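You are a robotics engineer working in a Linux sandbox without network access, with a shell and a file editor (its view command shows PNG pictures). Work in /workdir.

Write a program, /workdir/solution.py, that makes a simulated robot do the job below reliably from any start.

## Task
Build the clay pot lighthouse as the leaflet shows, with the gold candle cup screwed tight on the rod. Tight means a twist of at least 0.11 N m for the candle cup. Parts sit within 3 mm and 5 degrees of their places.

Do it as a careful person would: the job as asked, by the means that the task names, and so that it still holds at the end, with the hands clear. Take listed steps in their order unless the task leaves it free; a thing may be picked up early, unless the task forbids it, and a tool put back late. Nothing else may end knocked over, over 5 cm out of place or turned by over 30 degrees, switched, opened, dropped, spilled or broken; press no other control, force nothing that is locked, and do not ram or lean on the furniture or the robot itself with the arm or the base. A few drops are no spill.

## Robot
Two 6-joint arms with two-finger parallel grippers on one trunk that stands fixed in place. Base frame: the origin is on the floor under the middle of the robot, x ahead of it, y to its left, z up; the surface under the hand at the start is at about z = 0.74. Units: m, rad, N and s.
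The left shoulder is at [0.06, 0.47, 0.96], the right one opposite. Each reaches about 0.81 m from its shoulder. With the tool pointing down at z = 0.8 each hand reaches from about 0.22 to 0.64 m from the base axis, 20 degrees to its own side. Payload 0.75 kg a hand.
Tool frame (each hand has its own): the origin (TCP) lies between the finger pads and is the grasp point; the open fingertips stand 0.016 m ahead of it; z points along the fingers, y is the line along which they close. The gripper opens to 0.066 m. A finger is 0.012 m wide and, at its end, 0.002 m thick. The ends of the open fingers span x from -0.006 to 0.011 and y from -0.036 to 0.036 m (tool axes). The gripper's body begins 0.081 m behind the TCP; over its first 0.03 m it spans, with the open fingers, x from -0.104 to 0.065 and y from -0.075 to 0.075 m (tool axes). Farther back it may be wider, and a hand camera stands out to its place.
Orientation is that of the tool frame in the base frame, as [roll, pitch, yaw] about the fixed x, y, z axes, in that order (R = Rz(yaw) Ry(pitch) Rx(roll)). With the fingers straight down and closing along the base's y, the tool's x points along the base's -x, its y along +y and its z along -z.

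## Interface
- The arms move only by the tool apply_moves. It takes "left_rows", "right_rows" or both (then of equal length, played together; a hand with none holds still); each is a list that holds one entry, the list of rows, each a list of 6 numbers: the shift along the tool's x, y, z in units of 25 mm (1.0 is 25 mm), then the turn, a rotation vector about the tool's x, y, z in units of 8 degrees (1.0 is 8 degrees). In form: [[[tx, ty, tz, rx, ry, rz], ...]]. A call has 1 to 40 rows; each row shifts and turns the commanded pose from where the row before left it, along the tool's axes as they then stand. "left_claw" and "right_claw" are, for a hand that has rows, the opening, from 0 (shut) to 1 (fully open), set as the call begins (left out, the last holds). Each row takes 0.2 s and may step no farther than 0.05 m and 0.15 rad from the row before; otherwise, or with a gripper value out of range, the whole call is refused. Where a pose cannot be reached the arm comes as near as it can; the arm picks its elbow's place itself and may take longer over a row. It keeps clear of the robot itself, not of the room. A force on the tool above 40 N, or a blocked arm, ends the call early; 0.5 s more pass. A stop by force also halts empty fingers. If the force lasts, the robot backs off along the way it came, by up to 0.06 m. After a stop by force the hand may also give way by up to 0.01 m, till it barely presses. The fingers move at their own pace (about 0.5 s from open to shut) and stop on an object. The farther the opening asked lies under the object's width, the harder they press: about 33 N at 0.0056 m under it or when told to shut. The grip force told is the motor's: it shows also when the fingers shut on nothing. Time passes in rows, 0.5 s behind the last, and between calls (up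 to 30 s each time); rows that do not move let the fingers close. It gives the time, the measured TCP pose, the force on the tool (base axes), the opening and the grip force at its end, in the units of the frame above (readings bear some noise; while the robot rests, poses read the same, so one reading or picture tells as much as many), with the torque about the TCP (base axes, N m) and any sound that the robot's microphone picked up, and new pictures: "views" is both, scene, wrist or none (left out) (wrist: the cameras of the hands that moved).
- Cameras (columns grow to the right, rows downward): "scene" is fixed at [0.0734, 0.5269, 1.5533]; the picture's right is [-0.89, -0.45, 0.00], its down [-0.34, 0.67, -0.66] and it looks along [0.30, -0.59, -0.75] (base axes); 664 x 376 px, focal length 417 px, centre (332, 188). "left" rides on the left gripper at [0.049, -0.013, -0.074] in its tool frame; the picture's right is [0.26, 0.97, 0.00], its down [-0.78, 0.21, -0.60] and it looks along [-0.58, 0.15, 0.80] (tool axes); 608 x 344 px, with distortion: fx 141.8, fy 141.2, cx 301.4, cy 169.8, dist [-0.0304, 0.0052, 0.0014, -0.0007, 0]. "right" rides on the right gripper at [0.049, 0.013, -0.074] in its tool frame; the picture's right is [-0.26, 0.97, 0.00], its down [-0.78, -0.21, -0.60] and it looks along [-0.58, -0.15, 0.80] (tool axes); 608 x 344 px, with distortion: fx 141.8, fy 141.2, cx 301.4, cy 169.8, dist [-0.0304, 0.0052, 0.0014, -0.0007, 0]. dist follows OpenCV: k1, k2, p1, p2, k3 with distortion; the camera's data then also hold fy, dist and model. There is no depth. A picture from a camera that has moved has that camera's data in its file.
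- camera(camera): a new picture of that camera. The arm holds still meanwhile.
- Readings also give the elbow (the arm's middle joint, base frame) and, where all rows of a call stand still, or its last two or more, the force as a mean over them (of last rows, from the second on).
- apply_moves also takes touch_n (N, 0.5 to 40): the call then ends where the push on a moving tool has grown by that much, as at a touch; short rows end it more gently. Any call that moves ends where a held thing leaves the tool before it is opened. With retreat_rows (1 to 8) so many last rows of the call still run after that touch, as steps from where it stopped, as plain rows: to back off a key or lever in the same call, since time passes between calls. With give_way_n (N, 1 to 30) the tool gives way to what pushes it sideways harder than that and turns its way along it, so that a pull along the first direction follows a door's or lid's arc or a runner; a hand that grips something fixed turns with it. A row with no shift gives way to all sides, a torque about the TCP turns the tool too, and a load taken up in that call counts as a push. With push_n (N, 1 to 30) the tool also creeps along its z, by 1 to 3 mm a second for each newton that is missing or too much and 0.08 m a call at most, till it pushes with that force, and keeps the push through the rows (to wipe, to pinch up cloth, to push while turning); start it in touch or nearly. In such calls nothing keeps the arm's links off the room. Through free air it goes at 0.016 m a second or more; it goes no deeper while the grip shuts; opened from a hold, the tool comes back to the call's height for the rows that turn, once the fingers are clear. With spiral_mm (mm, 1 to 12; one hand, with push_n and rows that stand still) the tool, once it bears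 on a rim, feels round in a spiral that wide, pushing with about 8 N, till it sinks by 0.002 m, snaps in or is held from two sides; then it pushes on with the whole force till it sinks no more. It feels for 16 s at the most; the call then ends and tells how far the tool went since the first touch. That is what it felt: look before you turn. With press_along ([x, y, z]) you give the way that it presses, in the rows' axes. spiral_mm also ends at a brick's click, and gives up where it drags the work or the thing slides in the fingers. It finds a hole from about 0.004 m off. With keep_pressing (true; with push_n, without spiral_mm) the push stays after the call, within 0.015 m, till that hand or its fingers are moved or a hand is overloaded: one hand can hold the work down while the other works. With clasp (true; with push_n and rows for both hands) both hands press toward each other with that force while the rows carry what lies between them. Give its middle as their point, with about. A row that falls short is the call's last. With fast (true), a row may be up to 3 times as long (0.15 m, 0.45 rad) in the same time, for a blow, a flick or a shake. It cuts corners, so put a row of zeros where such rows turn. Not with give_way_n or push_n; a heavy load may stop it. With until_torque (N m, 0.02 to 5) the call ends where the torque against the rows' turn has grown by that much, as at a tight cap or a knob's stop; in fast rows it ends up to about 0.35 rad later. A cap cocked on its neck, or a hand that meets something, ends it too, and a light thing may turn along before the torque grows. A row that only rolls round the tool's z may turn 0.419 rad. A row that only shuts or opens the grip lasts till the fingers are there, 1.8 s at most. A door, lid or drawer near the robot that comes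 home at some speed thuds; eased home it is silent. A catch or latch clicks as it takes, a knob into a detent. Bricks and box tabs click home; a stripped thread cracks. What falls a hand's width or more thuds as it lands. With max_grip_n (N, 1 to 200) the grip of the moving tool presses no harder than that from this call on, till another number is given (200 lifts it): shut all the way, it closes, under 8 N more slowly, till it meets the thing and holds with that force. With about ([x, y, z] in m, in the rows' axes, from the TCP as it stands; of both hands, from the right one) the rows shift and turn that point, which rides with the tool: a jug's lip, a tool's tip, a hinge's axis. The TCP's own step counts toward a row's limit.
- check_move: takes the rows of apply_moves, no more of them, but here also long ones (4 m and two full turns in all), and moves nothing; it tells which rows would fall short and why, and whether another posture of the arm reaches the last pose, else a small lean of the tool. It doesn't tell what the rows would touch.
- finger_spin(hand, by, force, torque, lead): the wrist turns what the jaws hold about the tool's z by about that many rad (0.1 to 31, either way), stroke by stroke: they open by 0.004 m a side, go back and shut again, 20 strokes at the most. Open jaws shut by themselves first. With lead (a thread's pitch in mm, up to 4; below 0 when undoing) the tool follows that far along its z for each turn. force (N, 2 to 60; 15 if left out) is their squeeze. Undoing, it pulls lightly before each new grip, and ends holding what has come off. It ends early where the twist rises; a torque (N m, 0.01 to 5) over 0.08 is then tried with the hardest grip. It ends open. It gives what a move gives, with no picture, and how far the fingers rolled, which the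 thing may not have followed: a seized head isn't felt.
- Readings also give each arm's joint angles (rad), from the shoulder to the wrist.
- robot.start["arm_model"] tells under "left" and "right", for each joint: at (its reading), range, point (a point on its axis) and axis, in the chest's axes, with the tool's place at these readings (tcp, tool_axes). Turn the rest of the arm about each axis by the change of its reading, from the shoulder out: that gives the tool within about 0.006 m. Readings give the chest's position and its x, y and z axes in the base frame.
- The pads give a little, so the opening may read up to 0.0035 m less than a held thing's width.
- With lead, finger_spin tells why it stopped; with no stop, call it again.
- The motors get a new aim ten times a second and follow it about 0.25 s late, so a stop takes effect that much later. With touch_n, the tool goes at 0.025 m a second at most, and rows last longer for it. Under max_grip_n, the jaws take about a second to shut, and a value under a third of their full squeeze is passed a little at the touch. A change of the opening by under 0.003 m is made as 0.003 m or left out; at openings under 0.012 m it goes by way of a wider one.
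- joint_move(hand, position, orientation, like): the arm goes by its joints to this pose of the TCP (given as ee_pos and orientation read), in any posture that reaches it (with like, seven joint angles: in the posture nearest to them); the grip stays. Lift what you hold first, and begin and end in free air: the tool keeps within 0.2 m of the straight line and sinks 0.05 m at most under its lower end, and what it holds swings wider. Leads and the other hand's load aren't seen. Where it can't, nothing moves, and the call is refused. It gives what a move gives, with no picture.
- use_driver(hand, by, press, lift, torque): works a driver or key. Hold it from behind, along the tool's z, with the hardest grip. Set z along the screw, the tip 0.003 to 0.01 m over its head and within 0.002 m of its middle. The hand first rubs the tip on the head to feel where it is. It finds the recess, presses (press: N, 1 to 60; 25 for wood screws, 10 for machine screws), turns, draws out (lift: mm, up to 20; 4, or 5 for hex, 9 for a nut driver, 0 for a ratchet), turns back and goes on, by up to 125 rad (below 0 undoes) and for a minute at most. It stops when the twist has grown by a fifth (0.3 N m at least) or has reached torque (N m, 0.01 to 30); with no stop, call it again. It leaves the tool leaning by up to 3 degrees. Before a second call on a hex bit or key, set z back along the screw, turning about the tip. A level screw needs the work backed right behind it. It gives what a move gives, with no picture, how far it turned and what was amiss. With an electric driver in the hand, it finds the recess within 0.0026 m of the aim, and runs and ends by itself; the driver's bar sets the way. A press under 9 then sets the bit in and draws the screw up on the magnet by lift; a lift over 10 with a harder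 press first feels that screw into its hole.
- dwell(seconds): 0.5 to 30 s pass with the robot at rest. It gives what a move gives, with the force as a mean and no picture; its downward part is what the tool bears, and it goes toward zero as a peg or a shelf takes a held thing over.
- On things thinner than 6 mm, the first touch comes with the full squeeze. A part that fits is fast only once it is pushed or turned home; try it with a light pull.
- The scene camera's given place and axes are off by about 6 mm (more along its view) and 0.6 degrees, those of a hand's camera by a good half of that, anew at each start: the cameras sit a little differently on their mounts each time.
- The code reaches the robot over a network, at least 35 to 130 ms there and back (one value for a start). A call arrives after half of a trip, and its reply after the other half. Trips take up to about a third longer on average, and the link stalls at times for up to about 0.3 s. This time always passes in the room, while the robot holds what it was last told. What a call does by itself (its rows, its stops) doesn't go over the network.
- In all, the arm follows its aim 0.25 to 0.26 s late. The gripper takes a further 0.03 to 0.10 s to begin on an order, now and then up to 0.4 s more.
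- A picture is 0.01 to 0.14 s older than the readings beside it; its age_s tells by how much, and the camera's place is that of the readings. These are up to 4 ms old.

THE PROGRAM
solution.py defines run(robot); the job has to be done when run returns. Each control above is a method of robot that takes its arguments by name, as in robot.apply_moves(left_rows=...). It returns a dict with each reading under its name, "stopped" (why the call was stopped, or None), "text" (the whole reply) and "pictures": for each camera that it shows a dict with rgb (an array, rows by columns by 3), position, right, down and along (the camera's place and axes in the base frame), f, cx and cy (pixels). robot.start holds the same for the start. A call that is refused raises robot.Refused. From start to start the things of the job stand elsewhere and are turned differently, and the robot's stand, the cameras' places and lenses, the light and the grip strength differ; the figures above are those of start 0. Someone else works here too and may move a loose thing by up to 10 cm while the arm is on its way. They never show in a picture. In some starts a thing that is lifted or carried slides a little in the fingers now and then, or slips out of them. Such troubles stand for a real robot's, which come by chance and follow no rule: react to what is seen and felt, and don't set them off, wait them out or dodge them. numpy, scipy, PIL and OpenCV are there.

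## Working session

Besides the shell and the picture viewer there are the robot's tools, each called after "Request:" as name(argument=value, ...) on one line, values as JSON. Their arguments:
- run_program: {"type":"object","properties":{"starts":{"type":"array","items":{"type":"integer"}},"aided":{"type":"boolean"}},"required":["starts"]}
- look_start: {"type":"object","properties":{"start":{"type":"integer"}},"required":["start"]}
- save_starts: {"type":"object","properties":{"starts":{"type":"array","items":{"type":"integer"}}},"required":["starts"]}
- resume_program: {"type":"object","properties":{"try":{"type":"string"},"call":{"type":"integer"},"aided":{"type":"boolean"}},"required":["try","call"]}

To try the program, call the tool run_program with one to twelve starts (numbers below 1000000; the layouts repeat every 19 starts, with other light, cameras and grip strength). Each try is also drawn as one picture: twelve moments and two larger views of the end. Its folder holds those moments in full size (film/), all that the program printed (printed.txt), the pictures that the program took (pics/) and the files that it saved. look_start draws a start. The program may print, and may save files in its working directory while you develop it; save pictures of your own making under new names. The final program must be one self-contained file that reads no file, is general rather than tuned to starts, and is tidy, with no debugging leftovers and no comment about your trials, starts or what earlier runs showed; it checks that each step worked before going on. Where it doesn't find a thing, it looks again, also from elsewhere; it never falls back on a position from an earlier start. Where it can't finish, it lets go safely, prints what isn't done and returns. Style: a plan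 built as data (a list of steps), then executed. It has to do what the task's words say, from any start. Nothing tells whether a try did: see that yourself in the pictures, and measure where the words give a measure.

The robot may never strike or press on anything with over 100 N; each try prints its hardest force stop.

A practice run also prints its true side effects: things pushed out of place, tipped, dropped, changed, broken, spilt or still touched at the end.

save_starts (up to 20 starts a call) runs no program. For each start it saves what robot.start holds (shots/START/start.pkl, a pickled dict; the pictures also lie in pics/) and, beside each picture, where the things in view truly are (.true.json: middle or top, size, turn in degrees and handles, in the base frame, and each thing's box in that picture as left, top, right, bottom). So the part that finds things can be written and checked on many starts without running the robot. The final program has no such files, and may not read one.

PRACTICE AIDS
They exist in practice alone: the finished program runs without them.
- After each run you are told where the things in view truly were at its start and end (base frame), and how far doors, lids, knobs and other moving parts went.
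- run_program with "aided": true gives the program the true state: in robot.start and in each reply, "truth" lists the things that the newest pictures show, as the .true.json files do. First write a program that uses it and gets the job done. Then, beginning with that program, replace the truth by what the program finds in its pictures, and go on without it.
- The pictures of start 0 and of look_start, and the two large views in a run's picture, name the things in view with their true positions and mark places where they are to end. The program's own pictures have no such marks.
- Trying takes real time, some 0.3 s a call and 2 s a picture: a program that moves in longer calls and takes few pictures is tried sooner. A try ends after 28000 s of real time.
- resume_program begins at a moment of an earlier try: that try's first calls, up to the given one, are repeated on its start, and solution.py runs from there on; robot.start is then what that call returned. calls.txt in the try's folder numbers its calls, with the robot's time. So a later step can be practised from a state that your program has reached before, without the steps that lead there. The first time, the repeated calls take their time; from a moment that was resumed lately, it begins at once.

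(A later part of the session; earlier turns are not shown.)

```bash
cd /workdir; cat src/c_arm.py src/d_view.py
```

```text
# ---------------------------------------------------------------- the arms

ELBOW_OFFSET, UPPER_ARM, FOREARM, HAND = 0.0596, 0.3, 0.3, 0.2
JOINT_LOW = np.array([-3.0, -1.7, 0.36, -1.6, 0.28, -2.95])
JOINT_HIGH = np.array([3.0, 1.18, 2.95, 1.6, 2.12, 2.95])
FULL_OPENING = 0.066
# How far the arm may differ from its readings: joint zeros, place and tilt of the
# shoulder, place and tilt of the tool, sag of shoulder, elbow and wrist.
FLAW_SIGMA = np.array([0.02, 0.015, 0.02, 0.05, 0.035, 0.04, 0.004, 0.004, 0.003, 0.006, 0.006,
                       0.001, 0.001, 0.001, 0.004, 0.004, 0.01, 0.01, 0.01])
# Straight edges of a finger: (x, outward from the pad, z) of both ends, in the tool's frame.
FINGER_EDGES = np.array([[(-1.61, 0.14, 15), (-23.91, 6.19, -48)], [(-1.5, 0, 16.17), (7.5, 0, 16.6)],
                         [(8.76, 2.88, 15), (16.52, 18.05, -22)]]) * MM
FINGER_HULLS = [np.array(h) * MM for h in (
    [(-2, 0, 16.5), (8.5, 0, 16.5), (-2, 2.5, 16.5), (8.5, 2.5, 16.5),
     (-27, 6, -56), (26, 6, -56), (-27, 32, -56), (24, 32, -56)],
    [(-27, 6, -52), (-27, 34, -52), (24, 5, -38), (24, 28, -38), (34, 6, -52), (34, 32, -52),
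     (34, 6, -60), (34, 34, -60), (-27, 6, -81), (-27, 36, -81), (24, 6, -81), (24, 36, -81)])]


class Halt(Exception):
    """A step cannot go on as it is."""


def read_pose(reply, name):
    return Pose(np.array(reply[name + "_ee_pos"], float),
                Rotation.from_euler("xyz", reply[name + "_orientation"]).as_matrix())


class Arm:
    """Kinematics of one arm, as read and as calibrated, and what it was last told."""

    def __init__(self, name, start):
        self.name = name
        self.sign = 1 if name == "right" else -1
        self.shoulder = np.array(start["chest position"]) + start["arm_model"][name]["point"][1]
        self.flaws = np.zeros(len(FLAW_SIGMA))
        self.aim = read_pose(start, name)
        self.lag = {1: np.array([2, 11, 8, 5, 0, 7]) * MM, -1: np.array([-4, -24, -8, -7, -9, -2]) * MM}
        self.take(start)
        self.mount = self.aim.inverse() @ camera_pose(start["pictures"][name])

    def take(self, reply):
        self.q = self.inverse(read_pose(reply, self.name))
        self.width = reply[self.name + "_width"]
        self.force = np.array(reply[self.name + "_contact_force"])

    def chain(self, q):
        """Elbow, wrist and tool as the motors tell them."""
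        R = rot_z(self.sign * q[0]) @ rot_y(q[1])
        elbow = self.shoulder + R @ [ELBOW_OFFSET, 0, UPPER_ARM]
        R = R @ rot_y(q[2])
        wrist = elbow + FOREARM * R[:, 2]
        R = R @ rot_z(self.sign * q[3]) @ rot_y(q[4]) @ rot_z(self.sign * q[5])
        return elbow, wrist, Pose(wrist + HAND * R[:, 2], R)

    def forward(self, q):
        return self.chain(q)[2]

    def inverse(self, pose):
        """Joint angles for a pose as read; beyond reach, those of the stretched arm."""
        w = pose.p - HAND * pose.axis - self.shoulder
        upper, kink = np.hypot(ELBOW_OFFSET, UPPER_ARM), np.arctan2(ELBOW_OFFSET, UPPER_ARM)
        bend = np.arccos(np.clip((w @ w - upper ** 2 - FOREARM ** 2) / (2 * upper * FOREARM), -1, 1))
        pan = np.arctan2(w[1], w[0])
        lift = (np.arctan2(np.hypot(w[0], w[1]), w[2]) - kink
                - np.arctan2(FOREARM * np.sin(bend), upper + FOREARM * np.cos(bend)))
        M = (rot_z(pan) @ rot_y(lift + bend + kink)).T @ pose.R
        return np.array([self.sign * pan, lift, bend + kink, self.sign * np.arctan2(M[1, 2], M[0, 2]),
                         np.arccos(np.clip(M[2, 2], -1, 1)), self.sign * np.arctan2(M[2, 1], -M[2, 0])])

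    def true_pose(self, q=None, flaws=None):
        """Where the tool is at these readings, by the calibration."""
        q = self.q if q is None else q
        f = self.flaws if flaws is None else flaws
        fore = q[1] + q[2]
        sag = f[16:19] * np.sin([q[1], fore, fore + q[4]])
        tool = self.forward(q + f[:6] + [0, sag[0], sag[1], 0, sag[2], 0])
        tilt = rot([f[9], f[10], 0])
        stand = Pose(self.shoulder + f[6:9] - tilt @ self.shoulder, tilt)
        return stand @ tool @ Pose(f[11:14], rot([f[14], f[15], 0]))

    def flaw_jacobian(self, q=None):
        here = self.true_pose(q)
        return np.array([here.to(self.true_pose(q, self.flaws + d)) / 1e-5
                         for d in np.eye(len(self.flaws)) * 1e-5]).T

    def solve(self, pose):
        """The readings at which the tool truly has this pose, or None."""
        q = self.inverse(pose) - self.flaws[:6]
        for _ in range(4):
            q = q + self.inverse(pose) - self.inverse(self.true_pose(q))
        fits = np.all((q > JOINT_LOW) & (q < JOINT_HIGH))
        return q if fits and length(self.true_pose(q).p - pose.p) < 0.2 * MM else None

    def bearing(self, p):
        return float(np.arctan2(p[1] - self.shoulder[1], p[0] - self.shoulder[0]))

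    def finger_hulls(self, width=None):
        half = [0, (self.width if width is None else width) / 2, 0]
        return [(hull + half) * [1, side, 1] for side in (1, -1) for hull in FINGER_HULLS]


# ---------------------------------------------------------------- pictures

def camera_pose(picture):
    u, _, v = np.linalg.svd(np.array([picture["right"], picture["down"], picture["along"]], float).T)
    return Pose(np.array(picture["position"], float), u @ v)


class View:
    """A picture with its lens, its camera's pose and a mask of what the hands cover."""

    def __init__(self, picture, pose=None):
        self.pose = camera_pose(picture) if pose is None else pose
        self.raw = np.asarray(picture["rgb"], np.float32)
        self.image = cv2.GaussianBlur(self.raw, (0, 0), 0.6)
        self.focal = np.array([picture["f"], picture.get("fy", picture["f"])], float)
        self.centre = np.array([picture["cx"], picture["cy"]], float)
        self.dist = np.array(picture.get("dist", np.zeros(5)), float)
        self.mask = np.zeros(self.raw.shape[:2], np.uint8)

    def depth(self, points):
        return (points - self.pose.p) @ self.pose.axis

    def project(self, points):
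        local = (points - self.pose.p) @ self.pose.R
        xy = local[..., :2] / np.maximum(local[..., 2:], 1e-4)
        xy /= np.maximum(np.linalg.norm(xy, axis=-1, keepdims=True) / 4, 1)
        x, y = xy[..., 0], xy[..., 1]
        k1, k2, p1, p2, k3 = self.dist
        rr = x * x + y * y
        gain = 1 + rr * (k1 + rr * (k2 + rr * k3))
        return np.stack([x * gain + 2 * p1 * x * y + p2 * (rr + 2 * x * x),
                         y * gain + 2 * p2 * x * y + p1 * (rr + 2 * y * y)], -1) * self.focal + self.centre

    def rays(self, pixels):
        lens = np.array([[self.focal[0], 0, self.centre[0]], [0, self.focal[1], self.centre[1]], [0, 0, 1]])
        xy = cv2.undistortPoints(np.asarray(pixels, float).reshape(-1, 1, 2), lens, self.dist)[:, 0]
        return unit(np.c_[xy, np.ones(len(xy))]) @ self.pose.R.T

    def pixel_size(self, point):
        """Metres that a pixel spans at a point."""
        return max(self.depth(point), 0.5 * length(point - self.pose.p)) / self.focal[0]

    def cover(self, corners, margin=2):
        """Masks the convex body with these corners."""
        pairs = np.array(list(itertools.combinations(corners, 2)))
        points = (pairs[:, :1] + np.linspace(0, 1, 9)[:, None] * (pairs[:, 1:] - pairs[:, :1])).reshape(-1, 3)
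        points = points[self.depth(points) > 4 * MM]
        if len(points) > 2:
            hull = cv2.convexHull(np.round(self.project(points)).astype(np.int32))
            cv2.fillConvexPoly(self.mask, hull, 1)
            cv2.polylines(self.mask, [hull], True, 1, 2 * margin + 1)

    def clear(self, pixels):
        rows, cols = self.mask.shape
        x, y = pixels[..., 0], pixels[..., 1]
        inside = (x > 2) & (x < cols - 3) & (y > 2) & (y < rows - 3)
        return inside & (self.mask[np.clip(y + 0.5, 0, rows - 1).astype(int),
                                   np.clip(x + 0.5, 0, cols - 1).astype(int)] == 0)

    def sample(self, pixels, image=None):
        grid = pixels.reshape(len(pixels), -1, 2).astype(np.float32)
        values = cv2.remap(self.image if image is None else image, grid, None, cv2.INTER_LINEAR,
                           borderMode=cv2.BORDER_REPLICATE)
        return values.reshape(*pixels.shape[:-1], -1)

    def edge_frames(self, points, tangents):
        """Pixels and normals of edge points, and how far a shift of each moves it along its normal."""
        steps = np.concatenate([tangents[None], np.tile(np.eye(3)[:, None], (1, len(points), 1))]) * 1e-5
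        pixels = self.project(points)
        moved = (self.project(points + steps) - pixels) / 1e-5
        normals = unit(moved[0])[:, ::-1] * [-1, 1]
        return pixels, normals, (moved[1:] * normals).sum(2).T

    def edges_near(self, pixels, normals, reach):
        """Offsets and contrasts of the edges that cross each normal within reach pixels."""
        s = np.arange(-reach - 1, reach + 1.01, 0.5)
        along = normals[:, ::-1] * [1, -1]
        grid = (pixels[:, None, None] + s[:, None, None] * normals[:, None, None]
                + np.array([-1.3, 0, 1.3])[:, None] * along[:, None, None])
        colour = self.sample(grid).mean(2)
        change = colour[:, 2:] - colour[:, :-2]
        g = np.linalg.norm(change - 0.5 * change.mean(2, keepdims=True), axis=2)
        before, mid, after = g[:, :-2], g[:, 1:-1], g[:, 2:]
        offsets = s[2:-2] + 0.25 * (before - after) / np.minimum(before - 2 * mid + after, -1e-6)
        peak = (mid >= before) & (mid > after)
        return np.where(peak, offsets, 0), np.where(peak, mid, 0)


def align(rows, offsets, contrast, weight, info, pull, widths):
    """Fits linear rows to the edges found, under a Gaussian prior, narrowing the tolerance.
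    Gives the step, and each row's matched offset and share."""
    x = np.zeros(rows.shape[1])
    strength = contrast ** 2 / (contrast ** 2 + 6.0 ** 2) * np.sqrt(contrast / (contrast.max(1, keepdims=True) + 1e-6))
    for width in widths:
        odds = strength * np.exp(-0.5 * ((offsets - (rows @ x)[:, None]) / width) ** 2)
        total = odds.sum(1) + 1e-9
        target = (odds * offsets).sum(1) / total
        share = total / (total + 0.12)
        w = weight * share / max(width, 0.5) ** 2
        x = np.linalg.solve(rows.T @ (rows * w[:, None]) + info, rows.T @ (w * target) + pull)
    return x, target, share


@dataclass
class Sighting:
    """What one picture tells about the pose of one thing."""
    pose: Pose
    info: np.ndarray
    pull: np.ndarray
    support: float
    count: int
    misfit: float


def visible_outline(view, shape, pose, blockers, spacing=2.0):
    middle = pose([0, 0, shape.height / 2])
    points, tangents, side = shape.outline(pose, view.pose.p, spacing * view.pixel_size(middle))
    keep = view.clear(view.project(points)) & (view.depth(points) > 0.02)
    for other, other_pose in blockers:
        if keep.any():
            keep[keep] = ~other.hides(other_pose, points[keep], view.pose.p)
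    return points[keep], tangents[keep], side[keep]


def fit_outline(view, shape, start, prior, cov, blockers, reaches=(5, 3, 2, 2)):
    """Lays a shape's outline on the picture's edges. The last three unknowns take up
    the blur's swelling and a common shift of the edges."""
    pose, extra = start, np.zeros(3)
    info = np.zeros((9, 9))
    info[:6, :6], info[6:, 6:] = np.linalg.inv(cov), np.diag([0.15 ** -2, 0.1 ** -2, 0.1 ** -2])
    for reach in reaches:
        points, tangents, side = visible_outline(view, shape, pose, blockers)
        if np.count_nonzero(side) < 10:
            return None
        pixels, normals, gain = view.edge_frames(points, tangents)
        offsets, contrast = view.edges_near(pixels, normals, reach)
        rows = np.c_[gain, np.cross(points - pose.p, gain), side, normals]
        offsets = offsets - (rows[:, 6:] @ extra)[:, None]
        weight = np.where(side == 0, 0.4, 1.0)
        widths = np.geomspace(reach / 2, max(reach / 5, 0.5), 4)
        x, target, share = align(rows, offsets, contrast, weight, info,
                                 info @ np.r_[pose.to(prior), -extra], widths)
        pose, extra = pose.nudged(x), extra + x[6:]
    error = target - rows @ x
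    w = weight * share / 0.5 ** 2
    H, g = rows.T @ (rows * w[:, None]), rows.T @ (w * error)
    H[6:, 6:] += info[6:, 6:]
    g[6:] -= info[6:, 6:] @ extra
    drop = H[:6, 6:] @ np.linalg.inv(H[6:, 6:])
    rim = side != 0
    return Sighting(pose, H[:6, :6] - drop @ H[6:, :6], g[:6] - drop @ g[6:],
                    float(np.mean((share[rim] > 0.6) & (abs(error[rim]) < 0.8))), int(rim.sum()),
                    float(np.sqrt(np.average(error ** 2, weights=share + 1e-9))))


def best_shift(view, shape, pose, cov, blockers):
    """Slides the outline over the picture, as far as the pose is in doubt, to where it meets most edges."""
    points, tangents, side = visible_outline(view, shape, pose, blockers, 3.0)
    if np.count_nonzero(side) < 8:
        return pose
    middle = points.mean(0)
    axes = np.array(across(unit(middle - view.pose.p)))
    lateral = axes @ carry_over(middle - pose.p)[:3]
    spread = lateral @ cov @ lateral.T
    size = view.pixel_size(middle)
    span = min(3 * np.sqrt(np.linalg.eigvalsh(spread)[1]), 24 * size)
    if span < 2.5 * size:
        return pose
    ticks = np.linspace(-span, span, 2 * int(span / size / 1.5) + 3)
    grid = np.stack(np.meshgrid(ticks, ticks), -1).reshape(-1, 2)
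    _, normals, _ = view.edge_frames(points, tangents)
    pixels = view.project(points + (grid @ axes)[:, None])
    along = normals[:, ::-1] * [1, -1]
    cross, parallel = (np.linalg.norm(view.sample(pixels + 1.5 * d) - view.sample(pixels - 1.5 * d), axis=2)
                       for d in (normals, along))
    score = np.where(view.clear(pixels), (cross - parallel) / (cross + parallel + 20), 0.15)
    score = np.average(score, axis=1, weights=np.where(side == 0, 0.4, 1.0))
    doubt = ((grid @ np.linalg.inv(spread)) * grid).sum(1)
    return pose.shifted(grid[np.argmax(score - 0.008 * doubt)] @ axes)


def calibrate_mount(arm, pictures):
    """Finds the camera's true place on the hand from the edges of the open fingers."""
    share = [(i, (k + 0.5) / n) for i, n in enumerate((24, 4, 16)) for k in range(n)]
    one = np.array([FINGER_EDGES[i, 0] + t * (FINGER_EDGES[i, 1] - FINGER_EDGES[i, 0]) for i, t in share])
    ways = unit(np.array([FINGER_EDGES[i, 1] - FINGER_EDGES[i, 0] for i, _ in share]))
    mirror = np.array([1, -1, 1])
    one = one + [0, arm.width / 2, 0]
    points, tangents = np.vstack([one, one * mirror]), np.vstack([ways, ways * mirror])
    core = np.array([3 * MM, arm.width / 2 + 4 * MM, -10 * MM])
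    cores = np.repeat([core, core * mirror], len(one), 0)
    weight = np.tile([3.0 if i == 1 else 1.0 for i, _ in share], 2)
    given = arm.mount
    views = [View(picture, given) for picture in pictures]
    pixels, normals, _ = views[0].edge_frames(points, tangents)
    normals = normals * np.sign(((pixels - views[0].project(cores)) * normals).sum(1))[:, None]
    shifts = np.stack(np.meshgrid(*[np.arange(-12, 12.1, 1.2) * MM] * 3), -1).reshape(-1, 3)
    pixels = views[0].project(points - shifts[:, None])
    score = 0
    for view in views:
        light = np.log(cv2.GaussianBlur(view.image.max(2), (0, 0), 1.0) + 20)
        step = view.sample(pixels + 1.5 * normals, light) - view.sample(pixels - 1.5 * normals, light)
        score = score + np.minimum(step[..., 0], 0.6) @ weight
    mount = given.shifted(shifts[np.argmax(score)])
    info = np.diag(np.repeat([0.004, 0.004], 3) ** -2.0)
    for reach in (4, 3, 2, 2):
        found = []
        for view in views:
            view.pose = mount
            pixels, normals, gain = view.edge_frames(points, tangents)
            found.append((-np.c_[gain, np.cross(points - mount.p, gain)], *view.edges_near(pixels, normals, reach)))
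        rows, offsets, contrast = (np.vstack(column) for column in zip(*found))
        x, _, _ = align(rows, offsets, contrast, 2.0, info, info @ mount.to(given), np.geomspace(reach / 2, 0.5, 4))
        mount = mount.nudged(x)
    arm.mount = mount
```

```bash
cd /workdir; cat src/e_map.py src/f_move.py; cat dev/x_common.py
```

```text
# ---------------------------------------------------------------- what is where

TABLE_TOP, BOARD_TOP = 0.740, 0.749
VIEW_SIGMA = np.array([0.4 * MM] * 3 + [0.1 * DEG] * 3)


def spread(shift, turn):
    return np.diag(np.r_[np.broadcast_to(shift, 3), np.broadcast_to(turn, 3)] ** 2.0)


@dataclass
class Thing:
    name: str
    slot: slice
    pose: Pose = None
    holder: Arm = None
    built: bool = False
    missed: int = 0

    @property
    def shape(self):
        return SHAPES[self.name]

    def where(self):
        return self.holder.true_pose() @ self.pose if self.holder else self.pose

    def middle(self):
        return self.where()([0, 0, self.shape.height / 2])


class World:
    """A Kalman filter over the flaws of both arms and the poses of all parts.
    A held part's pose is kept in the frame of the hand that holds it."""

    def __init__(self, arms):
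        self.arms = arms
        n = len(FLAW_SIGMA)
        self.slots = {arm.name: slice(i * n, (i + 1) * n) for i, arm in enumerate(arms)}
        self.things = {name: Thing(name, slice(2 * n + 6 * i, 2 * n + 6 * i + 6)) for i, name in enumerate(SHAPES)}
        self.size = 2 * n + 6 * len(SHAPES) + 6
        self.eye = slice(self.size - 6, self.size)
        self.cov = np.diag(np.r_[FLAW_SIGMA, FLAW_SIGMA, np.ones(self.size - 2 * n)] ** 2)
        for arm in arms:
            rows = np.zeros((3, self.size))
            typical = Pose(arm.shoulder + [0.33, 0.3 * arm.sign, -0.12], tool_axes(0, 0))
            rows[:, self.slots[arm.name]] = arm.flaw_jacobian(arm.inverse(typical))[:3]
            self.update(rows, np.eye(3) / (7 * MM) ** 2, np.zeros(3))

    def known(self):
        return [thing for thing in self.things.values() if thing.pose is not None]

    def reset(self, slot, cov):
        self.cov[slot, :] = self.cov[:, slot] = 0
        self.cov[slot, slot] = cov

    def put(self, thing, pose, cov, holder=None):
        thing.pose = holder.true_pose().inverse() @ pose if holder else pose
        thing.holder, thing.missed = holder, 0
        self.reset(thing.slot, cov)

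    def loosen(self, things, shift, turn=0.0):
        """Allows for the things having moved together, turning about the first."""
        rows = np.zeros((self.size, 6))
        for thing in things:
            rows[thing.slot] = carry_over(thing.pose.p - things[0].pose.p)
        self.cov += rows @ spread(shift, turn) @ rows.T

    def update(self, rows, info, pull, view=None):
        cross = self.cov @ rows.T
        blend = np.linalg.inv(np.eye(len(info)) + info @ rows @ cross)
        x = cross @ blend @ pull
        self.cov -= cross @ blend @ info @ cross.T
        self.cov = (self.cov + self.cov.T) / 2
        before = view.arm.true_pose() @ view.arm.mount if view and view.arm else None
        for arm in self.arms:
            arm.flaws = arm.flaws + x[self.slots[arm.name]]
        for thing in self.known():
            thing.pose = thing.pose.nudged(x[thing.slot])
        if view:
            view.pose = view.pose.nudged(x[self.eye])
            if before:
                view.pose = view.pose.nudged(before.to(view.arm.true_pose() @ view.arm.mount))

    def rest(self, thing, height, sigma=0.3 * MM):
        """Tells the filter that a thing stands level at that height."""
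        rows = np.zeros((3, self.size))
        rows[:, thing.slot] = np.eye(6)[2:5]
        info = np.diag([sigma ** -2, (0.1 * DEG) ** -2, (0.1 * DEG) ** -2])
        error = np.r_[height - thing.pose.p[2], rotvec(swing(thing.pose.axis, UP))[:2]]
        self.update(rows, info, info @ error)

    def open_view(self, picture, arm=None):
        view = View(picture, arm.true_pose() @ arm.mount if arm else None)
        view.arm = arm
        view.flaw_rows = {a.name: a.flaw_jacobian() for a in self.arms}
        self.reset(self.eye, np.diag(VIEW_SIGMA ** 2) if arm else spread(6 * MM, 0.6 * DEG))
        for hand in self.arms:
            tool = hand.true_pose()
            for hull in hand.finger_hulls():
                view.cover(tool(hull), 2 if hand is arm else 3)
        return view

    def relative_rows(self, view, thing):
        """How the state moves a thing against the view's camera."""
        rows = np.zeros((6, self.size))
        at = thing.where().p
        rows[:, thing.slot] = np.kron(np.eye(2), thing.holder.true_pose().R) if thing.holder else np.eye(6)
        if thing.holder is view.arm and view.arm:
            return rows
        rows[:, self.eye] = -carry_over(at - view.pose.p)
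        for arm, sign in ((thing.holder, 1), (view.arm, -1)):
            if arm:
                rows[:, self.slots[arm.name]] = sign * carry_over(at - arm.true_pose().p) @ view.flaw_rows[arm.name]
        return rows

    def seen_pose(self, view, thing):
        if thing.holder is view.arm and view.arm:
            return view.pose @ view.arm.mount.inverse() @ thing.pose
        return thing.where()

    def blockers(self, view, thing):
        way = unit(thing.middle() - view.pose.p)
        near = []
        for other in self.known():
            if other is not thing and other.name != "tube":
                room = sum(np.hypot(t.shape.radius, t.shape.height / 2) for t in (thing, other))
                if length(np.cross(other.middle() - view.pose.p, way)) < room:
                    near.append((other.shape, self.seen_pose(view, other)))
        return near

    def sight(self, view, thing):
        """Looks for a thing where it is expected. Gives the sighting, if enough of it shows."""
        pose = self.seen_pose(view, thing)
        if angle(thing.middle() - view.pose.p, view.pose.axis) > 68 * DEG:
            return None
        rows = self.relative_rows(view, thing)
        cov = rows @ self.cov @ rows.T + spread(0.4 * MM, 0.3 * DEG)
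        blockers = self.blockers(view, thing)
        start = best_shift(view, thing.shape, pose, cov, blockers)
        return fit_outline(view, thing.shape, start, pose, 2 * cov, blockers)

    def accept(self, view, thing, sighting):
        """Takes a sighting into the filter, unless it is poor or at odds with the rest."""
        if sighting is None or sighting.support < 0.55:
            return False
        rows = self.relative_rows(view, thing)
        expected = self.seen_pose(view, thing)
        found = Pose(sighting.pose.p, swing(expected.axis, sighting.pose.axis) @ expected.R)
        pull = sighting.pull + sighting.info @ expected.to(found)
        cov = rows @ self.cov @ rows.T
        step = np.linalg.solve(np.linalg.inv(cov) + sighting.info, pull)
        sighting.surprise = float(step @ np.linalg.solve(cov, step))
        if sighting.surprise > 30:
            return False
        self.update(rows, sighting.info, pull, view)
        return True


# ---------------------------------------------------------------- moving

class Driver:
    """Sends the arms along paths, making up for the friction in their joints."""

    def __init__(self, robot):
        self.robot = robot
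        self.arms = [Arm(name, robot.start) for name in ("left", "right")]
        self.sounds = []

    def take(self, reply):
        for arm in self.arms:
            arm.take(reply)
        return reply

    def play(self, arm, commands, claw=None, **options):
        """Plays joint commands as rows. Tells whether the call ran to its end."""
        poses = [arm.forward(q) for q in commands]
        if claw is not None:
            options[arm.name + "_claw"] = float(np.clip(claw / FULL_OPENING, 0, 1))
        rows, at = [], arm.aim
        for pose in poses:
            step = at.inverse() @ pose
            n = int(max(length(step.p) / 0.048, length(rotvec(step.R)) / 0.145)) + 1
            for k in range(n):
                nxt = at.nudged(at.to(pose) / (n - k))
                step = at.inverse() @ nxt
                rows.append(([float(v) for v in (*(step.p / 0.025), *(rotvec(step.R) / (8 * DEG)))], nxt))
                at = nxt
        for first in range(0, len(rows), 40):
            part = rows[first:first + 40]
            reply = self.take(self.robot.apply_moves(**{arm.name + "_rows": [[row for row, _ in part]]}, **options))
            arm.aim = part[-1][1]
            if reply["stopped"] or any("out of reach" in key for key in reply):
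                arm.aim = read_pose(reply, arm.name)
                print("stopped:", reply["stopped"] or [v for k, v in reply.items() if "out of reach" in k])
                return False
        return True

    def follow(self, arm, path, learn=True, **options):
        """Leads the joints through a list of readings, each command ahead by the joint's lag."""
        commands, before = [], arm.q
        lead = arm.inverse(arm.aim) - arm.q
        way = np.zeros(6)
        for i, q in enumerate(path):
            move = q - before
            going = abs(move) > 0.4e-3
            way = np.where(going, np.sign(move), way)
            fresh = np.where(going, np.where(move > 0, arm.lag[1], arm.lag[-1]), lead)
            if i == 0 and len(path) > 1:
                commands.append(before + fresh)
            before, lead = np.where(going, q, before), fresh
            commands.append(q + lead)
        done = self.play(arm, commands, **options)
        if done and learn:
            for sign in (1, -1):
                lag = np.clip(commands[-1] - arm.q, -0.045, 0.045)
                arm.lag[sign] = np.where(way == sign, 0.4 * arm.lag[sign] + 0.6 * lag, arm.lag[sign])
        return done

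    def line(self, arm, goal, step):
        """Readings along the straight way to a pose."""
        start = arm.true_pose()
        twist = start.to(goal)
        n = int(max(length(twist[:3]) / step, length(twist[3:]) / (5 * step))) + 1
        path = [arm.solve(start.nudged(twist * (k + 1) / n)) for k in range(n)]
        if any(q is None for q in path):
            raise Halt("a pose is out of reach")
        return path

    def settle(self, arm, goal, tolerance=0.5 * MM, tries=6):
        """Corrects until the fingertips are at the goal."""
        target = arm.solve(goal)
        for _ in range(tries):
            error = arm.true_pose().to(goal)
            if target is None or length(error[:3] * [1, 1, 0.5]) < tolerance and length(error[3:]) < 0.8 * DEG:
                break
            self.follow(arm, [np.where(abs(target - arm.q) > [0.4e-3, 0.5e-3, 0.6e-3, 2e-3, 1.2e-3, 4e-3], target, arm.q)])

    def glide(self, arm, goal, step=0.02, tolerance=None, **options):
        done = self.follow(arm, self.line(arm, goal, step), **options)
        if done and tolerance:
            self.settle(arm, goal, tolerance)
        return done

    def sweep(self, arm, target, speed=0.1, **options):
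        """Goes to other readings on the straight way in joint space."""
        n = int(np.max(abs(target - arm.q) * [1.5, 1.5, 1.2, 1, 1, 0.8]) / speed) + 1
        return self.follow(arm, [arm.q + (target - arm.q) * (k + 1) / n for k in range(n)], **options)

    def claw(self, arm, width, **options):
        self.play(arm, [arm.inverse(arm.aim)] * 3, claw=width, **options)

    def pictures(self, arms):
        """New pictures of these hands' cameras, taken at rest."""
        still = {arm.name + "_rows": [[[0.0] * 6]] for arm in arms}
        return self.take(self.robot.apply_moves(views="wrist", **still))["pictures"]


# ======== development helpers
import pickle, time
np.set_printoptions(precision=3,suppress=True,linewidth=220)
SHORT={'lighthouse base':'base','large red pot':'red','medium white pot':'white','small blue pot':'blue','gallery saucer':'saucer','battery candle':'candle','lantern tube':'tube','lighthouse roof':'roof','candle cup':'cup','lighthouse project board':'board','lighthouse leaflet':'leaf'}
class Spy:
    def __init__(s,robot):
        s.r=robot;s.start=robot.start;s.Refused=robot.Refused;s.log=[('start',{},robot.start)];s.T={};s.note(robot.start)
    def note(s,r):
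        for t in r.get('truth',[]) or []:
            if t['name'] in SHORT: s.T[SHORT[t['name']]]=t
    def __getattr__(s,k):
        def f(**kw):
            r=getattr(s.r,k)(**kw);s.log.append((k,kw,dict(r)));s.note(r)
            x={a:b for a,b in r.items() if not any(w in a for w in('_ee_pos','orientation','contact_force','moment','width','grasp_force','joint','elbow','chest','truth','pictures','text','clock','mean force','taken')) and b}
            if x: print('   #',len(s.log)-1,k,x)
            return r
        return f
    def save(s): pickle.dump(s.log,open('log.pkl','wb'))
def overlay(world,view,k=3,names=None):
    im=cv2.resize(view.raw[:,:,::-1].astype('u1'),None,fx=k,fy=k,interpolation=cv2.INTER_CUBIC)
    cs,_=cv2.findContours(cv2.resize(view.mask,None,fx=k,fy=k,interpolation=cv2.INTER_NEAREST),cv2.RETR_LIST,cv2.CHAIN_APPROX_SIMPLE);cv2.drawContours(im,cs,-1,(255,255,0),1)
    for t in world.known():
        if names and t.name not in names: continue
        if angle(t.middle()-view.pose.p,view.pose.axis)>75*DEG: continue
        P,T,S=visible_outline(view,t.shape,world.seen_pose(view,t),world.blockers(view,t))
        for p,s in zip((view.project(P)+.5)*k-.5,S): cv2.circle(im,(int(round(p[0])),int(round(p[1]))),1 if k>2 else 0,(255,0,255) if s else (0,255,0),-1)
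    return im
```

```bash
cd /workdir; cat dev/replay0.py; cat solution.py; cat montage.py; ls runs/005_start2 runs/005_start2/pics | head -40; ls tmp; cat runs/005_start2/calls.txt | head -20
```

```text
import glob
for f in sorted(glob.glob('/workdir/src/*.py'))+['/workdir/dev/x_common.py']: exec(open(f).read())
L=pickle.load(open('/workdir/runs/005_start2/log.pkl','rb'))
s=L[0][1];arms=[Arm(n,s) for n in('left','right')];W=World(arms)
for a in arms:
    m=a.mount;calibrate_mount(a,[s['pictures'][a.name]]);print(m.to(a.mount)*1e3)
T={}
for tag,r,c in L:
    for t in r.get('truth',[]):
        if t['name'] in SHORT: T[SHORT[t['name']]]=t
for n,t in W.things.items():
    W.put(t,upright([*T[n]['centre'][:2],T[n]['foot_top_z'][0]]),spread(3*MM,2*DEG))
W.rest(W.things['base'],BOARD_TOP)
t0=time.time();ims=[]
for i,(tag,r,c) in enumerate(L[:86]):
    for a in arms: a.take(r)
    for a in arms:
        if a.name in r.get('pictures',{}):
            v=W.open_view(r['pictures'][a.name],a);o=f'{i} {a.name[0]}'
            for t in sorted(W.known(),key=lambda t:angle(t.middle()-v.pose.p,v.pose.axis)):
                g=W.sight(v,t)
                if g:
                    ok=W.accept(v,t,g);o+=f" {t.name[:3]}{'+' if ok else '-'}{g.support:.2f}/{getattr(g,'surprise',0):.0f}"
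            if i<12 or i%5==0: print(o)
            if i in(5,61): ims.append(overlay(W,v))
print(time.time()-t0)
for n,t in W.things.items(): print(n,(t.pose.p-[*T[n]['centre'][:2],T[n]['foot_top_z'][0]])*1e3,t.pose.axis)
for a in arms: print(a.flaws*1e3)
cv2.imwrite('/workdir/tmp/o.png',np.vstack([i[:700] for i in ims]))
import numpy as np, pickle, time
from scipy.spatial.transform import Rotation as Rot
np.set_printoptions(precision=4,suppress=True,linewidth=200)
DOWN=np.diag([-1.,1,-1])
def rz(a): c,s=np.cos(a),np.sin(a); return np.array([[c,-s,0],[s,c,0],[0,0,1.]])
def ry(a): c,s=np.cos(a),np.sin(a); return np.array([[c,0,s],[0,1.,0],[-s,0,c]])
def rx(a): c,s=np.cos(a),np.sin(a); return np.array([[1.,0,0],[0,c,-s],[0,s,c]])
SH={'left':np.array([0.06,0.47,0.96]),'right':np.array([0.06,-0.47,0.96])}
SG={'left':-1,'right':1}
LO=np.array([-3.0,-1.75,0.34,-1.5,0.25,-3.0]);HI=np.array([3.0,1.2,3.0,1.5,2.15,3.0])
L1=np.hypot(0.0596,0.3);A1=np.arctan2(0.0596,0.3)
def fk(h,q):
    s=SG[h];R=rz(s*q[0])@ry(q[1]);p=SH[h]+R@[0.0596,0,0.3];R=R@ry(q[2]);p=p+R@[0,0,0.3]
    R=R@rz(s*q[3])@ry(q[4])@rz(s*q[5]);return p+R[:,2]*0.2,R
def ik(h,p,R,check=True):
    s=SG[h];w=np.array(p)-0.2*R[:,2]-SH[h];pan=np.arctan2(w[1],w[0]);r=np.hypot(w[0],w[1]);d=np.linalg.norm(w)
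    c=(d*d-L1*L1-0.09)/(0.6*L1)
    if abs(c)>1:
        if check: return None
        c=1
    e=np.arccos(c);q2=np.arctan2(r,w[2])-np.arctan2(0.3*np.sin(e),L1+0.3*np.cos(e))-A1;q3=e+A1
    M=(rz(pan)@ry(q2+q3)).T@R
    b=np.arccos(np.clip(M[2,2],-1,1));a=np.arctan2(M[1,2],M[0,2]);c=np.arctan2(M[2,1],-M[2,0])
    q=np.array([s*pan,q2,q3,s*a,b,s*c])
    return q if not check or np.all((q>=LO)&(q<=HI)) else None
def tool(az,tilt): return rz(az)@ry(-tilt)@DOWN
def bearing(h,p): return np.arctan2(p[1]-SH[h][1],p[0]-SH[h][0])
SHORT={'lighthouse base':'base','large red pot':'red','medium white pot':'white','small blue pot':'blue','gallery saucer':'saucer','battery candle':'candle','lantern tube':'tube','lighthouse roof':'roof','candle cup':'cup','lighthouse project board':'board','lighthouse leaflet':'leaf'}
class Bot:
    def __init__(s,robot):
        s.r=robot; s.last=robot.start; s.log=[]; s.T={}
        s.cmd={h:s.pose(h) for h in('left','right')}
        s.rec('start',robot.start)
    def rec(s,tag,r):
        if 'left_ee_pos' in r: s.last=r
        tr=r.get('truth',[])
        if isinstance(tr,dict): tr=tr.get('things',[])
        for t in tr:
            if t['name'] in SHORT: s.T[SHORT[t['name']]]=t
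        s.log.append((tag,dict(r),{h:(s.cmd[h][0].copy(),s.cmd[h][1].copy()) for h in s.cmd}))
        return r
    def pose(s,h,r=None):
        r=r or s.last
        return np.array(r[h+'_ee_pos']),Rot.from_euler('xyz',r[h+'_orientation']).as_matrix()
    def q(s,h): return np.array(s.last[h+'_joint angles'])[[0,1,3,4,5,6]]
    def rows(s,h,poses):
        p0,R0=s.cmd[h];rows=[]
        for p,R in poses:
            rows.append([float(v) for v in(*(R0.T@(p-p0)/0.025),*(Rot.from_matrix(R0.T@R).as_rotvec()/np.radians(8)))]);p0,R0=p,R
        return rows
    def path(s,h,p,R,step=0.03,rstep=0.12,joint=False):
        p0,R0=s.cmd[h]; p=np.array(p,float)
        q1=ik(h,p,R)
        if q1 is None: return None
        w=Rot.from_matrix(R0.T@R).as_rotvec()
        n=int(max(1,np.ceil(np.linalg.norm(p-p0)/step),np.ceil(np.linalg.norm(w)/rstep)))
        if joint:
            q0=ik(h,p0,R0,False);n=int(max(n*1.25,np.ceil(abs(q1-q0).max()/0.15)))
            return [fk(h,q0+(q1-q0)*(i+1)/n) for i in range(n)]
        P=[(p0+(p-p0)*(i+1)/n,R0@Rot.from_rotvec(w*(i+1)/n).as_matrix()) for i in range(n)]
        return None if any(ik(h,*x) is None for x in P) else P
    def play(s,h,P,claw=None,pad=0,tag='move',**kw):
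        if claw is not None: kw[h+'_claw']=claw
        P=list(P)+[P[-1]]*pad
        for i in range(0,len(P),40):
            r=s.r.apply_moves(**{h+'_rows':[s.rows(h,P[i:i+40])]},**kw)
            s.cmd[h]=P[i:i+40][-1]
            odd=r['stopped'] or [v for k,v in r.items() if 'reach' in k]
            if odd: s.cmd[h]=s.pose(h,r);break
        s.rec(tag,r)
        p,R=P[-1];q,Q=s.pose(h)
        print(tag,h,'cmd',np.round(p,4),'err',np.round((q-p)*1e3,1),'dq',np.round(1e3*(s.q(h)-ik(h,p,R,False))),'F',r[h+'_contact_force'],'w',r[h+'_width'],odd or '',[ (k,v) for k,v in r.items() if 'sound' in k or 'hear' in k] or '')
        return r
    def move(s,h,p,R=None,step=0.03,joint=False,**kw):
        R=s.cmd[h][1] if R is None else R
        P=s.path(h,p,R,step,joint=joint)
        if P is None: print(kw.get('tag'),'unreachable',p); return None
        return s.play(h,P,**kw)
    def cam(s,c,tag='cam'): return s.rec(tag,s.r.camera(camera=c))
    def save(s): pickle.dump(s.log,open('log.pkl','wb'))
def run(robot):
    b=Bot(robot)
    D=np.radians
    try:
        home={h:(np.array([0.33,0.38*-SG[h],1.0]),tool(0,0)) for h in SH}
        for h in SH: b.move(h,*home[h],views='both',pad=1,joint=True)
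        for n in ['red','cup','tube','base','blue','white','saucer','roof','candle']:
            t=b.T[n];c=np.array(t['centre']);top=t['foot_top_z'][1]
            h='left' if c[1]>0 else 'right'
            az=bearing(h,c)
            up=([c[0]-0.03*np.cos(az),c[1]-0.03*np.sin(az),0.97],tool(az,D(15)))
            b.move(h,*up,views='wrist',pad=1,tag=n,joint=True)
            for tilt,da,dist in((0,0,0.07),(0,0,0.032),(0,60,0.032),(0,-60,0.032),(20,0,0.035),(20,30,0.035),(20,-30,0.035),(32,0,0.045)):
                R=tool(az+D(da),D(tilt))
                b.move(h,np.array([c[0],c[1],top+(0.015 if n=='base' else 0)])-dist*R[:,2],R,views='wrist',pad=2,tag=n)
            b.move(h,*up,tag='up',joint=True)
            if n=='tube': b.move(h,*home[h],joint=True)
        rng=np.random.default_rng(0)
        for h in SH:
            b.move(h,*home[h],joint=True)
            for cl in(0.8,0.6,0.4,0.2,0,1): b.move(h,*home[h],claw=cl,pad=3,views='wrist',tag='claw')
        h='right'
        q=ik(h,[0.42,-0.08,0.97],tool(0.8,D(20)))
        b.move(h,*fk(h,q),joint=True)
        for amp in (0.002,0.005):
          for sg in (1,-1,1):
            for k in range(8):
                q=q+sg*amp*np.array([1,1,1,1,1,1]);b.play(h,[fk(h,q)],tag='step')
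        for k in range(4): b.rec('dwell',robot.dwell(seconds=1));print(b.q(h),b.pose(h)[0])
    finally:
        b.save()
import pickle, numpy as np, cv2, json
ims=[]
for i in range(19):
    s=pickle.load(open(f'shots/{i}/start.pkl','rb'))
    p=s['pictures']['scene']
    im=p['rgb'][:,:,::-1].copy()
    cv2.putText(im,str(i),(5,25),0,0.8,(0,0,255),2)
    ims.append(im)
    print(i,p['position'],p['along'],p['f'],im.shape, s['left_ee_pos'],s['right_ee_pos'],s['chest position'], s['pictures']['left']['f'], s['pictures']['left']['rgb'].shape)
ims.append(ims[0]*0)
H=max(i.shape[0] for i in ims);W=max(i.shape[1] for i in ims)
ims=[cv2.copyMakeBorder(i,0,H-i.shape[0],0,W-i.shape[1],0) for i in ims]
for k in range(0,20,6):
    g=ims[k:k+6]
    while len(g)<6:g.append(ims[-1])
    cv2.imwrite(f'tmp/m{k//6}.png',np.vstack([np.hstack(g[j:j+2]) for j in (0,2,4)]))
runs/005_start2:
calls.txt
film
film.png
log.pkl
pics
printed.txt
solution.py

runs/005_start2/pics:
000_left.json
000_left.png
000_right.json
000_right.png
000_scene.json
000_scene.png
001_left.json
001_left.png
001_scene.json
001_scene.png
002_right.json
002_right.png
002_scene.json
002_scene.png
003_left.json
003_left.png
004_left.json
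004_left.png
005_left.json
005_left.png
007_left.json
007_left.png
008_left.json
008_left.png
010_left.json
010_left.png
011_left.json
011_left.png
013_left.json
013_left.png
c0.png
c1.png
cams.pkl
cams1.pkl
err1.pkl
leaf0.png
leaf1.png
leaf2.png
leaf3.png
leaf4.png
leaf5.png
leaf6.png
leaf7.png
leafs.png
m0.png
m1.png
m2.png
m3.png
mounts.pkl
o.png
o2.png
v_base.png
v_blue.png
v_candle.png
v_cup.png
v_red.png
v_roof.png
v_saucer.png
v_tube.png
v_white.png
1 2.8 s apply_moves
2 5.6 s apply_moves
3 8.4 s apply_moves
4 10.3 s apply_moves
5 11.7 s apply_moves
6 14.5 s apply_moves
7 19.1 s apply_moves
8 22.1 s apply_moves
9 24.2 s apply_moves
10 27.0 s apply_moves
11 29.0 s apply_moves
12 31.0 s apply_moves
13 32.9 s apply_moves
14 34.9 s apply_moves
15 36.3 s apply_moves
16 39.1 s apply_moves
17 43.8 s apply_moves
18 46.8 s apply_moves
19 48.8 s apply_moves
20 51.6 s apply_moves
```

View /workdir/start0/pics/000_scene.png

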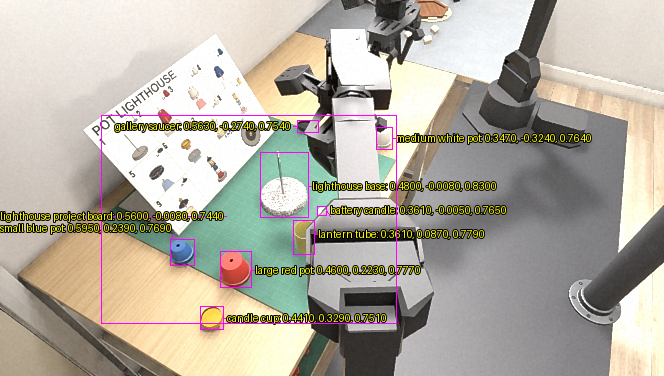

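View /workdir/tmp/leafs.png

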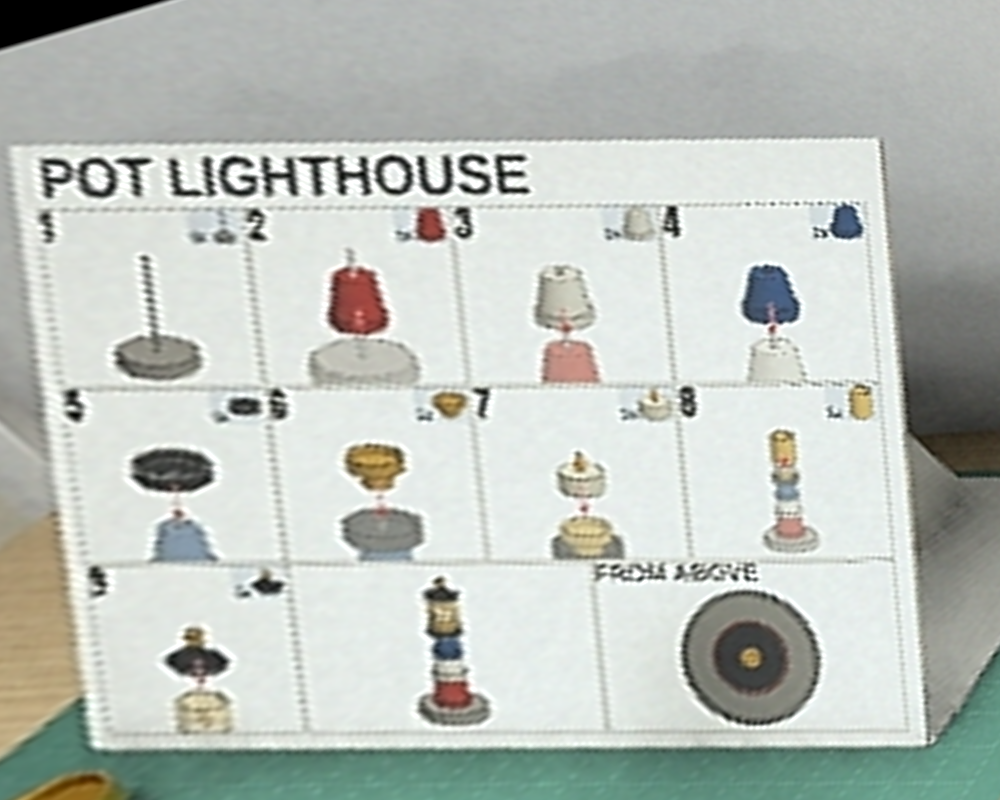

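```bash
cd /workdir; python3 -c "
import json,glob
for i in range(19):
    T={}
    for f in glob.glob(f'shots/{i}/pics/*.true.json')+glob.glob(f'shots/{i+19}/pics/*.true.json'):
        d=json.load(open(f))
        d=d if isinstance(d,list) else d.get('things')
        for t in d: T[t['name']]=t
    o=f'{i:2d} '
    for n in ['lighthouse base','large red pot','medium white pot','small blue pot','gallery saucer','candle cup','battery candle','lantern tube','lighthouse roof','lighthouse project board']:
        t=T.get(n)
        o+=' | '+(n.split()[-1][:3] if 'pot' not in n else n.split()[1][:3])+(' %3d,%4d'%(t['centre'][0]*1e3,t['centre'][1]*1e3)+(' t%d'%t['tilt'] if t.get('tilt',0)>2 else '') if t else ' ?')
    print(o)
print(T['candle cup'])
"

```

```text
 0  | bas 480,  -8 | red 460, 223 | whi 347,-324 | blu 595, 239 | sau 563,-274 t15 | cup 441, 329 | can 361,  -5 | tub 361,  87 | roo 443,-208 | boa 560,  -8
 1  | bas 476,  17 | red 509, 165 | whi 364, 152 | blu 431,-106 | sau 472,-364 | cup 466, 344 | can 542,-267 | tub 313, 263 t20 | roo 468,-187 | boa 510,  -8
 2  | bas 425, -43 | red 504, 201 | whi 358,-183 | blu 308, -61 | sau 470,-197 | cup 402, 251 | can 532,-391 | tub 391, 116 | roo 414,-385 | boa 505, -44
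 3  | bas 406,  86 | red 552, 217 | whi 485,-146 | blu 411, 227 | sau 553,-246 | cup 403, 294 | can 344,-291 t18 | tub 570, 130 | roo 422, -50 | boa 538, -14
 4  | bas 372, -97 | red 304, 204 t12 | whi 291,-304 | blu 500,  93 | sau 426,-310 | cup 502, -10 | can 526,-323 | tub 406,  68 | roo 365,-469 | boa 473, -66
 5  | bas 385, -57 | red 285, 317 | whi 375,-177 | blu 481, 321 | sau 473,-307 | cup 325, 125 | can 272,-228 | tub 460, 174 | roo 487,-181 | boa 465, -52
 6  | bas 480, -58 | red 565, 217 t13 | whi 507,-189 | blu 483,  68 | sau 497,-316 | cup 568, 122 | can 369,-272 | tub 351, 274 | roo 412,-415 | boa 560, -58
 7  | bas 410,  45 | red 435, 299 | whi 368,-276 | blu 317, 387 | sau 462,-223 t16 | cup 280, -67 | can 349, 163 | tub 289,  62 | roo 387, -87 | boa 460,  42
 8  | bas 490, -39 | red 440,  96 | whi 443,-192 | blu 365, -94 | sau 575,-196 | cup 404, 270 | can 505,-400 | tub 594,  89 | roo 377,-382 | boa 570, -43
 9  | bas 483,-103 | red 409, 202 | whi 321,-220 | blu 342,  62 | sau 436,-284 | cup 377, 329 | can 313, -54 | tub 350,-127 | roo 512,-294 | boa 519, -58
10  | bas 478, -94 | red 343, 103 | whi 323,-209 | blu 494,  41 | sau 436,-476 | cup 361,-128 | can 319, -58 | tub 435, 128 | roo 497,-277 | boa 514,-101
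11  | bas 452,  26 | red 384, 254 | whi 338,-105 | blu 456, 147 | sau 484,-253 t11 | cup 593, 347 | can 372,-219 | tub 411, 401 | roo 546,-109 | boa 532,  21
12  | bas 451, -85 | red 566, 150 t14 | whi 371,-258 | blu 355, 232 | sau 529,-380 | cup 337,  96 | can 363,-368 | tub 470, 214 | roo 538,-282 | boa 527,-124
13  | bas 446,  25 | red 475, 277 | whi 328,-100 | blu 375, 156 | sau 474,-253 t12 | cup 568, 184 | can 310,-198 | tub 466, 159 | roo 506,-105 | boa 525,  19
14  | bas 480,  -8 | red 574,-129 | whi 444,-138 | blu 456, 308 | sau 532,-362 | cup 303, 266 | can 442,-233 | tub 515, 123 | roo 356,-320 | boa 560,  -8
15  | bas 487,-128 | red 491, 119 | whi 470,-261 | blu 358, -35 | sau 589,-355 | cup 410, 143 t51 | can 431,-399 t26 | tub 386,  48 | roo 595,-255 | boa 567,-127
16  | bas 360,  99 | red 506, 433 | whi 428,-258 | blu 457, 309 | sau 521,-237 | cup 485, 112 | can 443, -31 | tub 361, 266 | roo 476,-113 | boa 510,  92
17  | bas 480,  42 | red 527, 388 | whi 524,-183 | blu 420, 159 | sau 544,-279 | cup 407, 350 | can 355,  79 | tub 374, 256 | roo 515, -88 | boa 560,  42
18  | bas 430,  -8 | red 494, 207 | whi 381,-134 | blu 419, 325 | sau 416,-345 | cup 315, 263 t41 | can 294, -42 | tub 407, 190 | roo 514,-240 | boa 510,  -8
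{'name': 'candle cup', 'centre': [0.315, 0.263, 0.756], 'size': [0.043, 0.043, 0.023], 'yaw': 9.0, 'tilt': 41, 'foot_top_z': [0.729, 0.783], 'box': [356, 111, 376, 132]}
```

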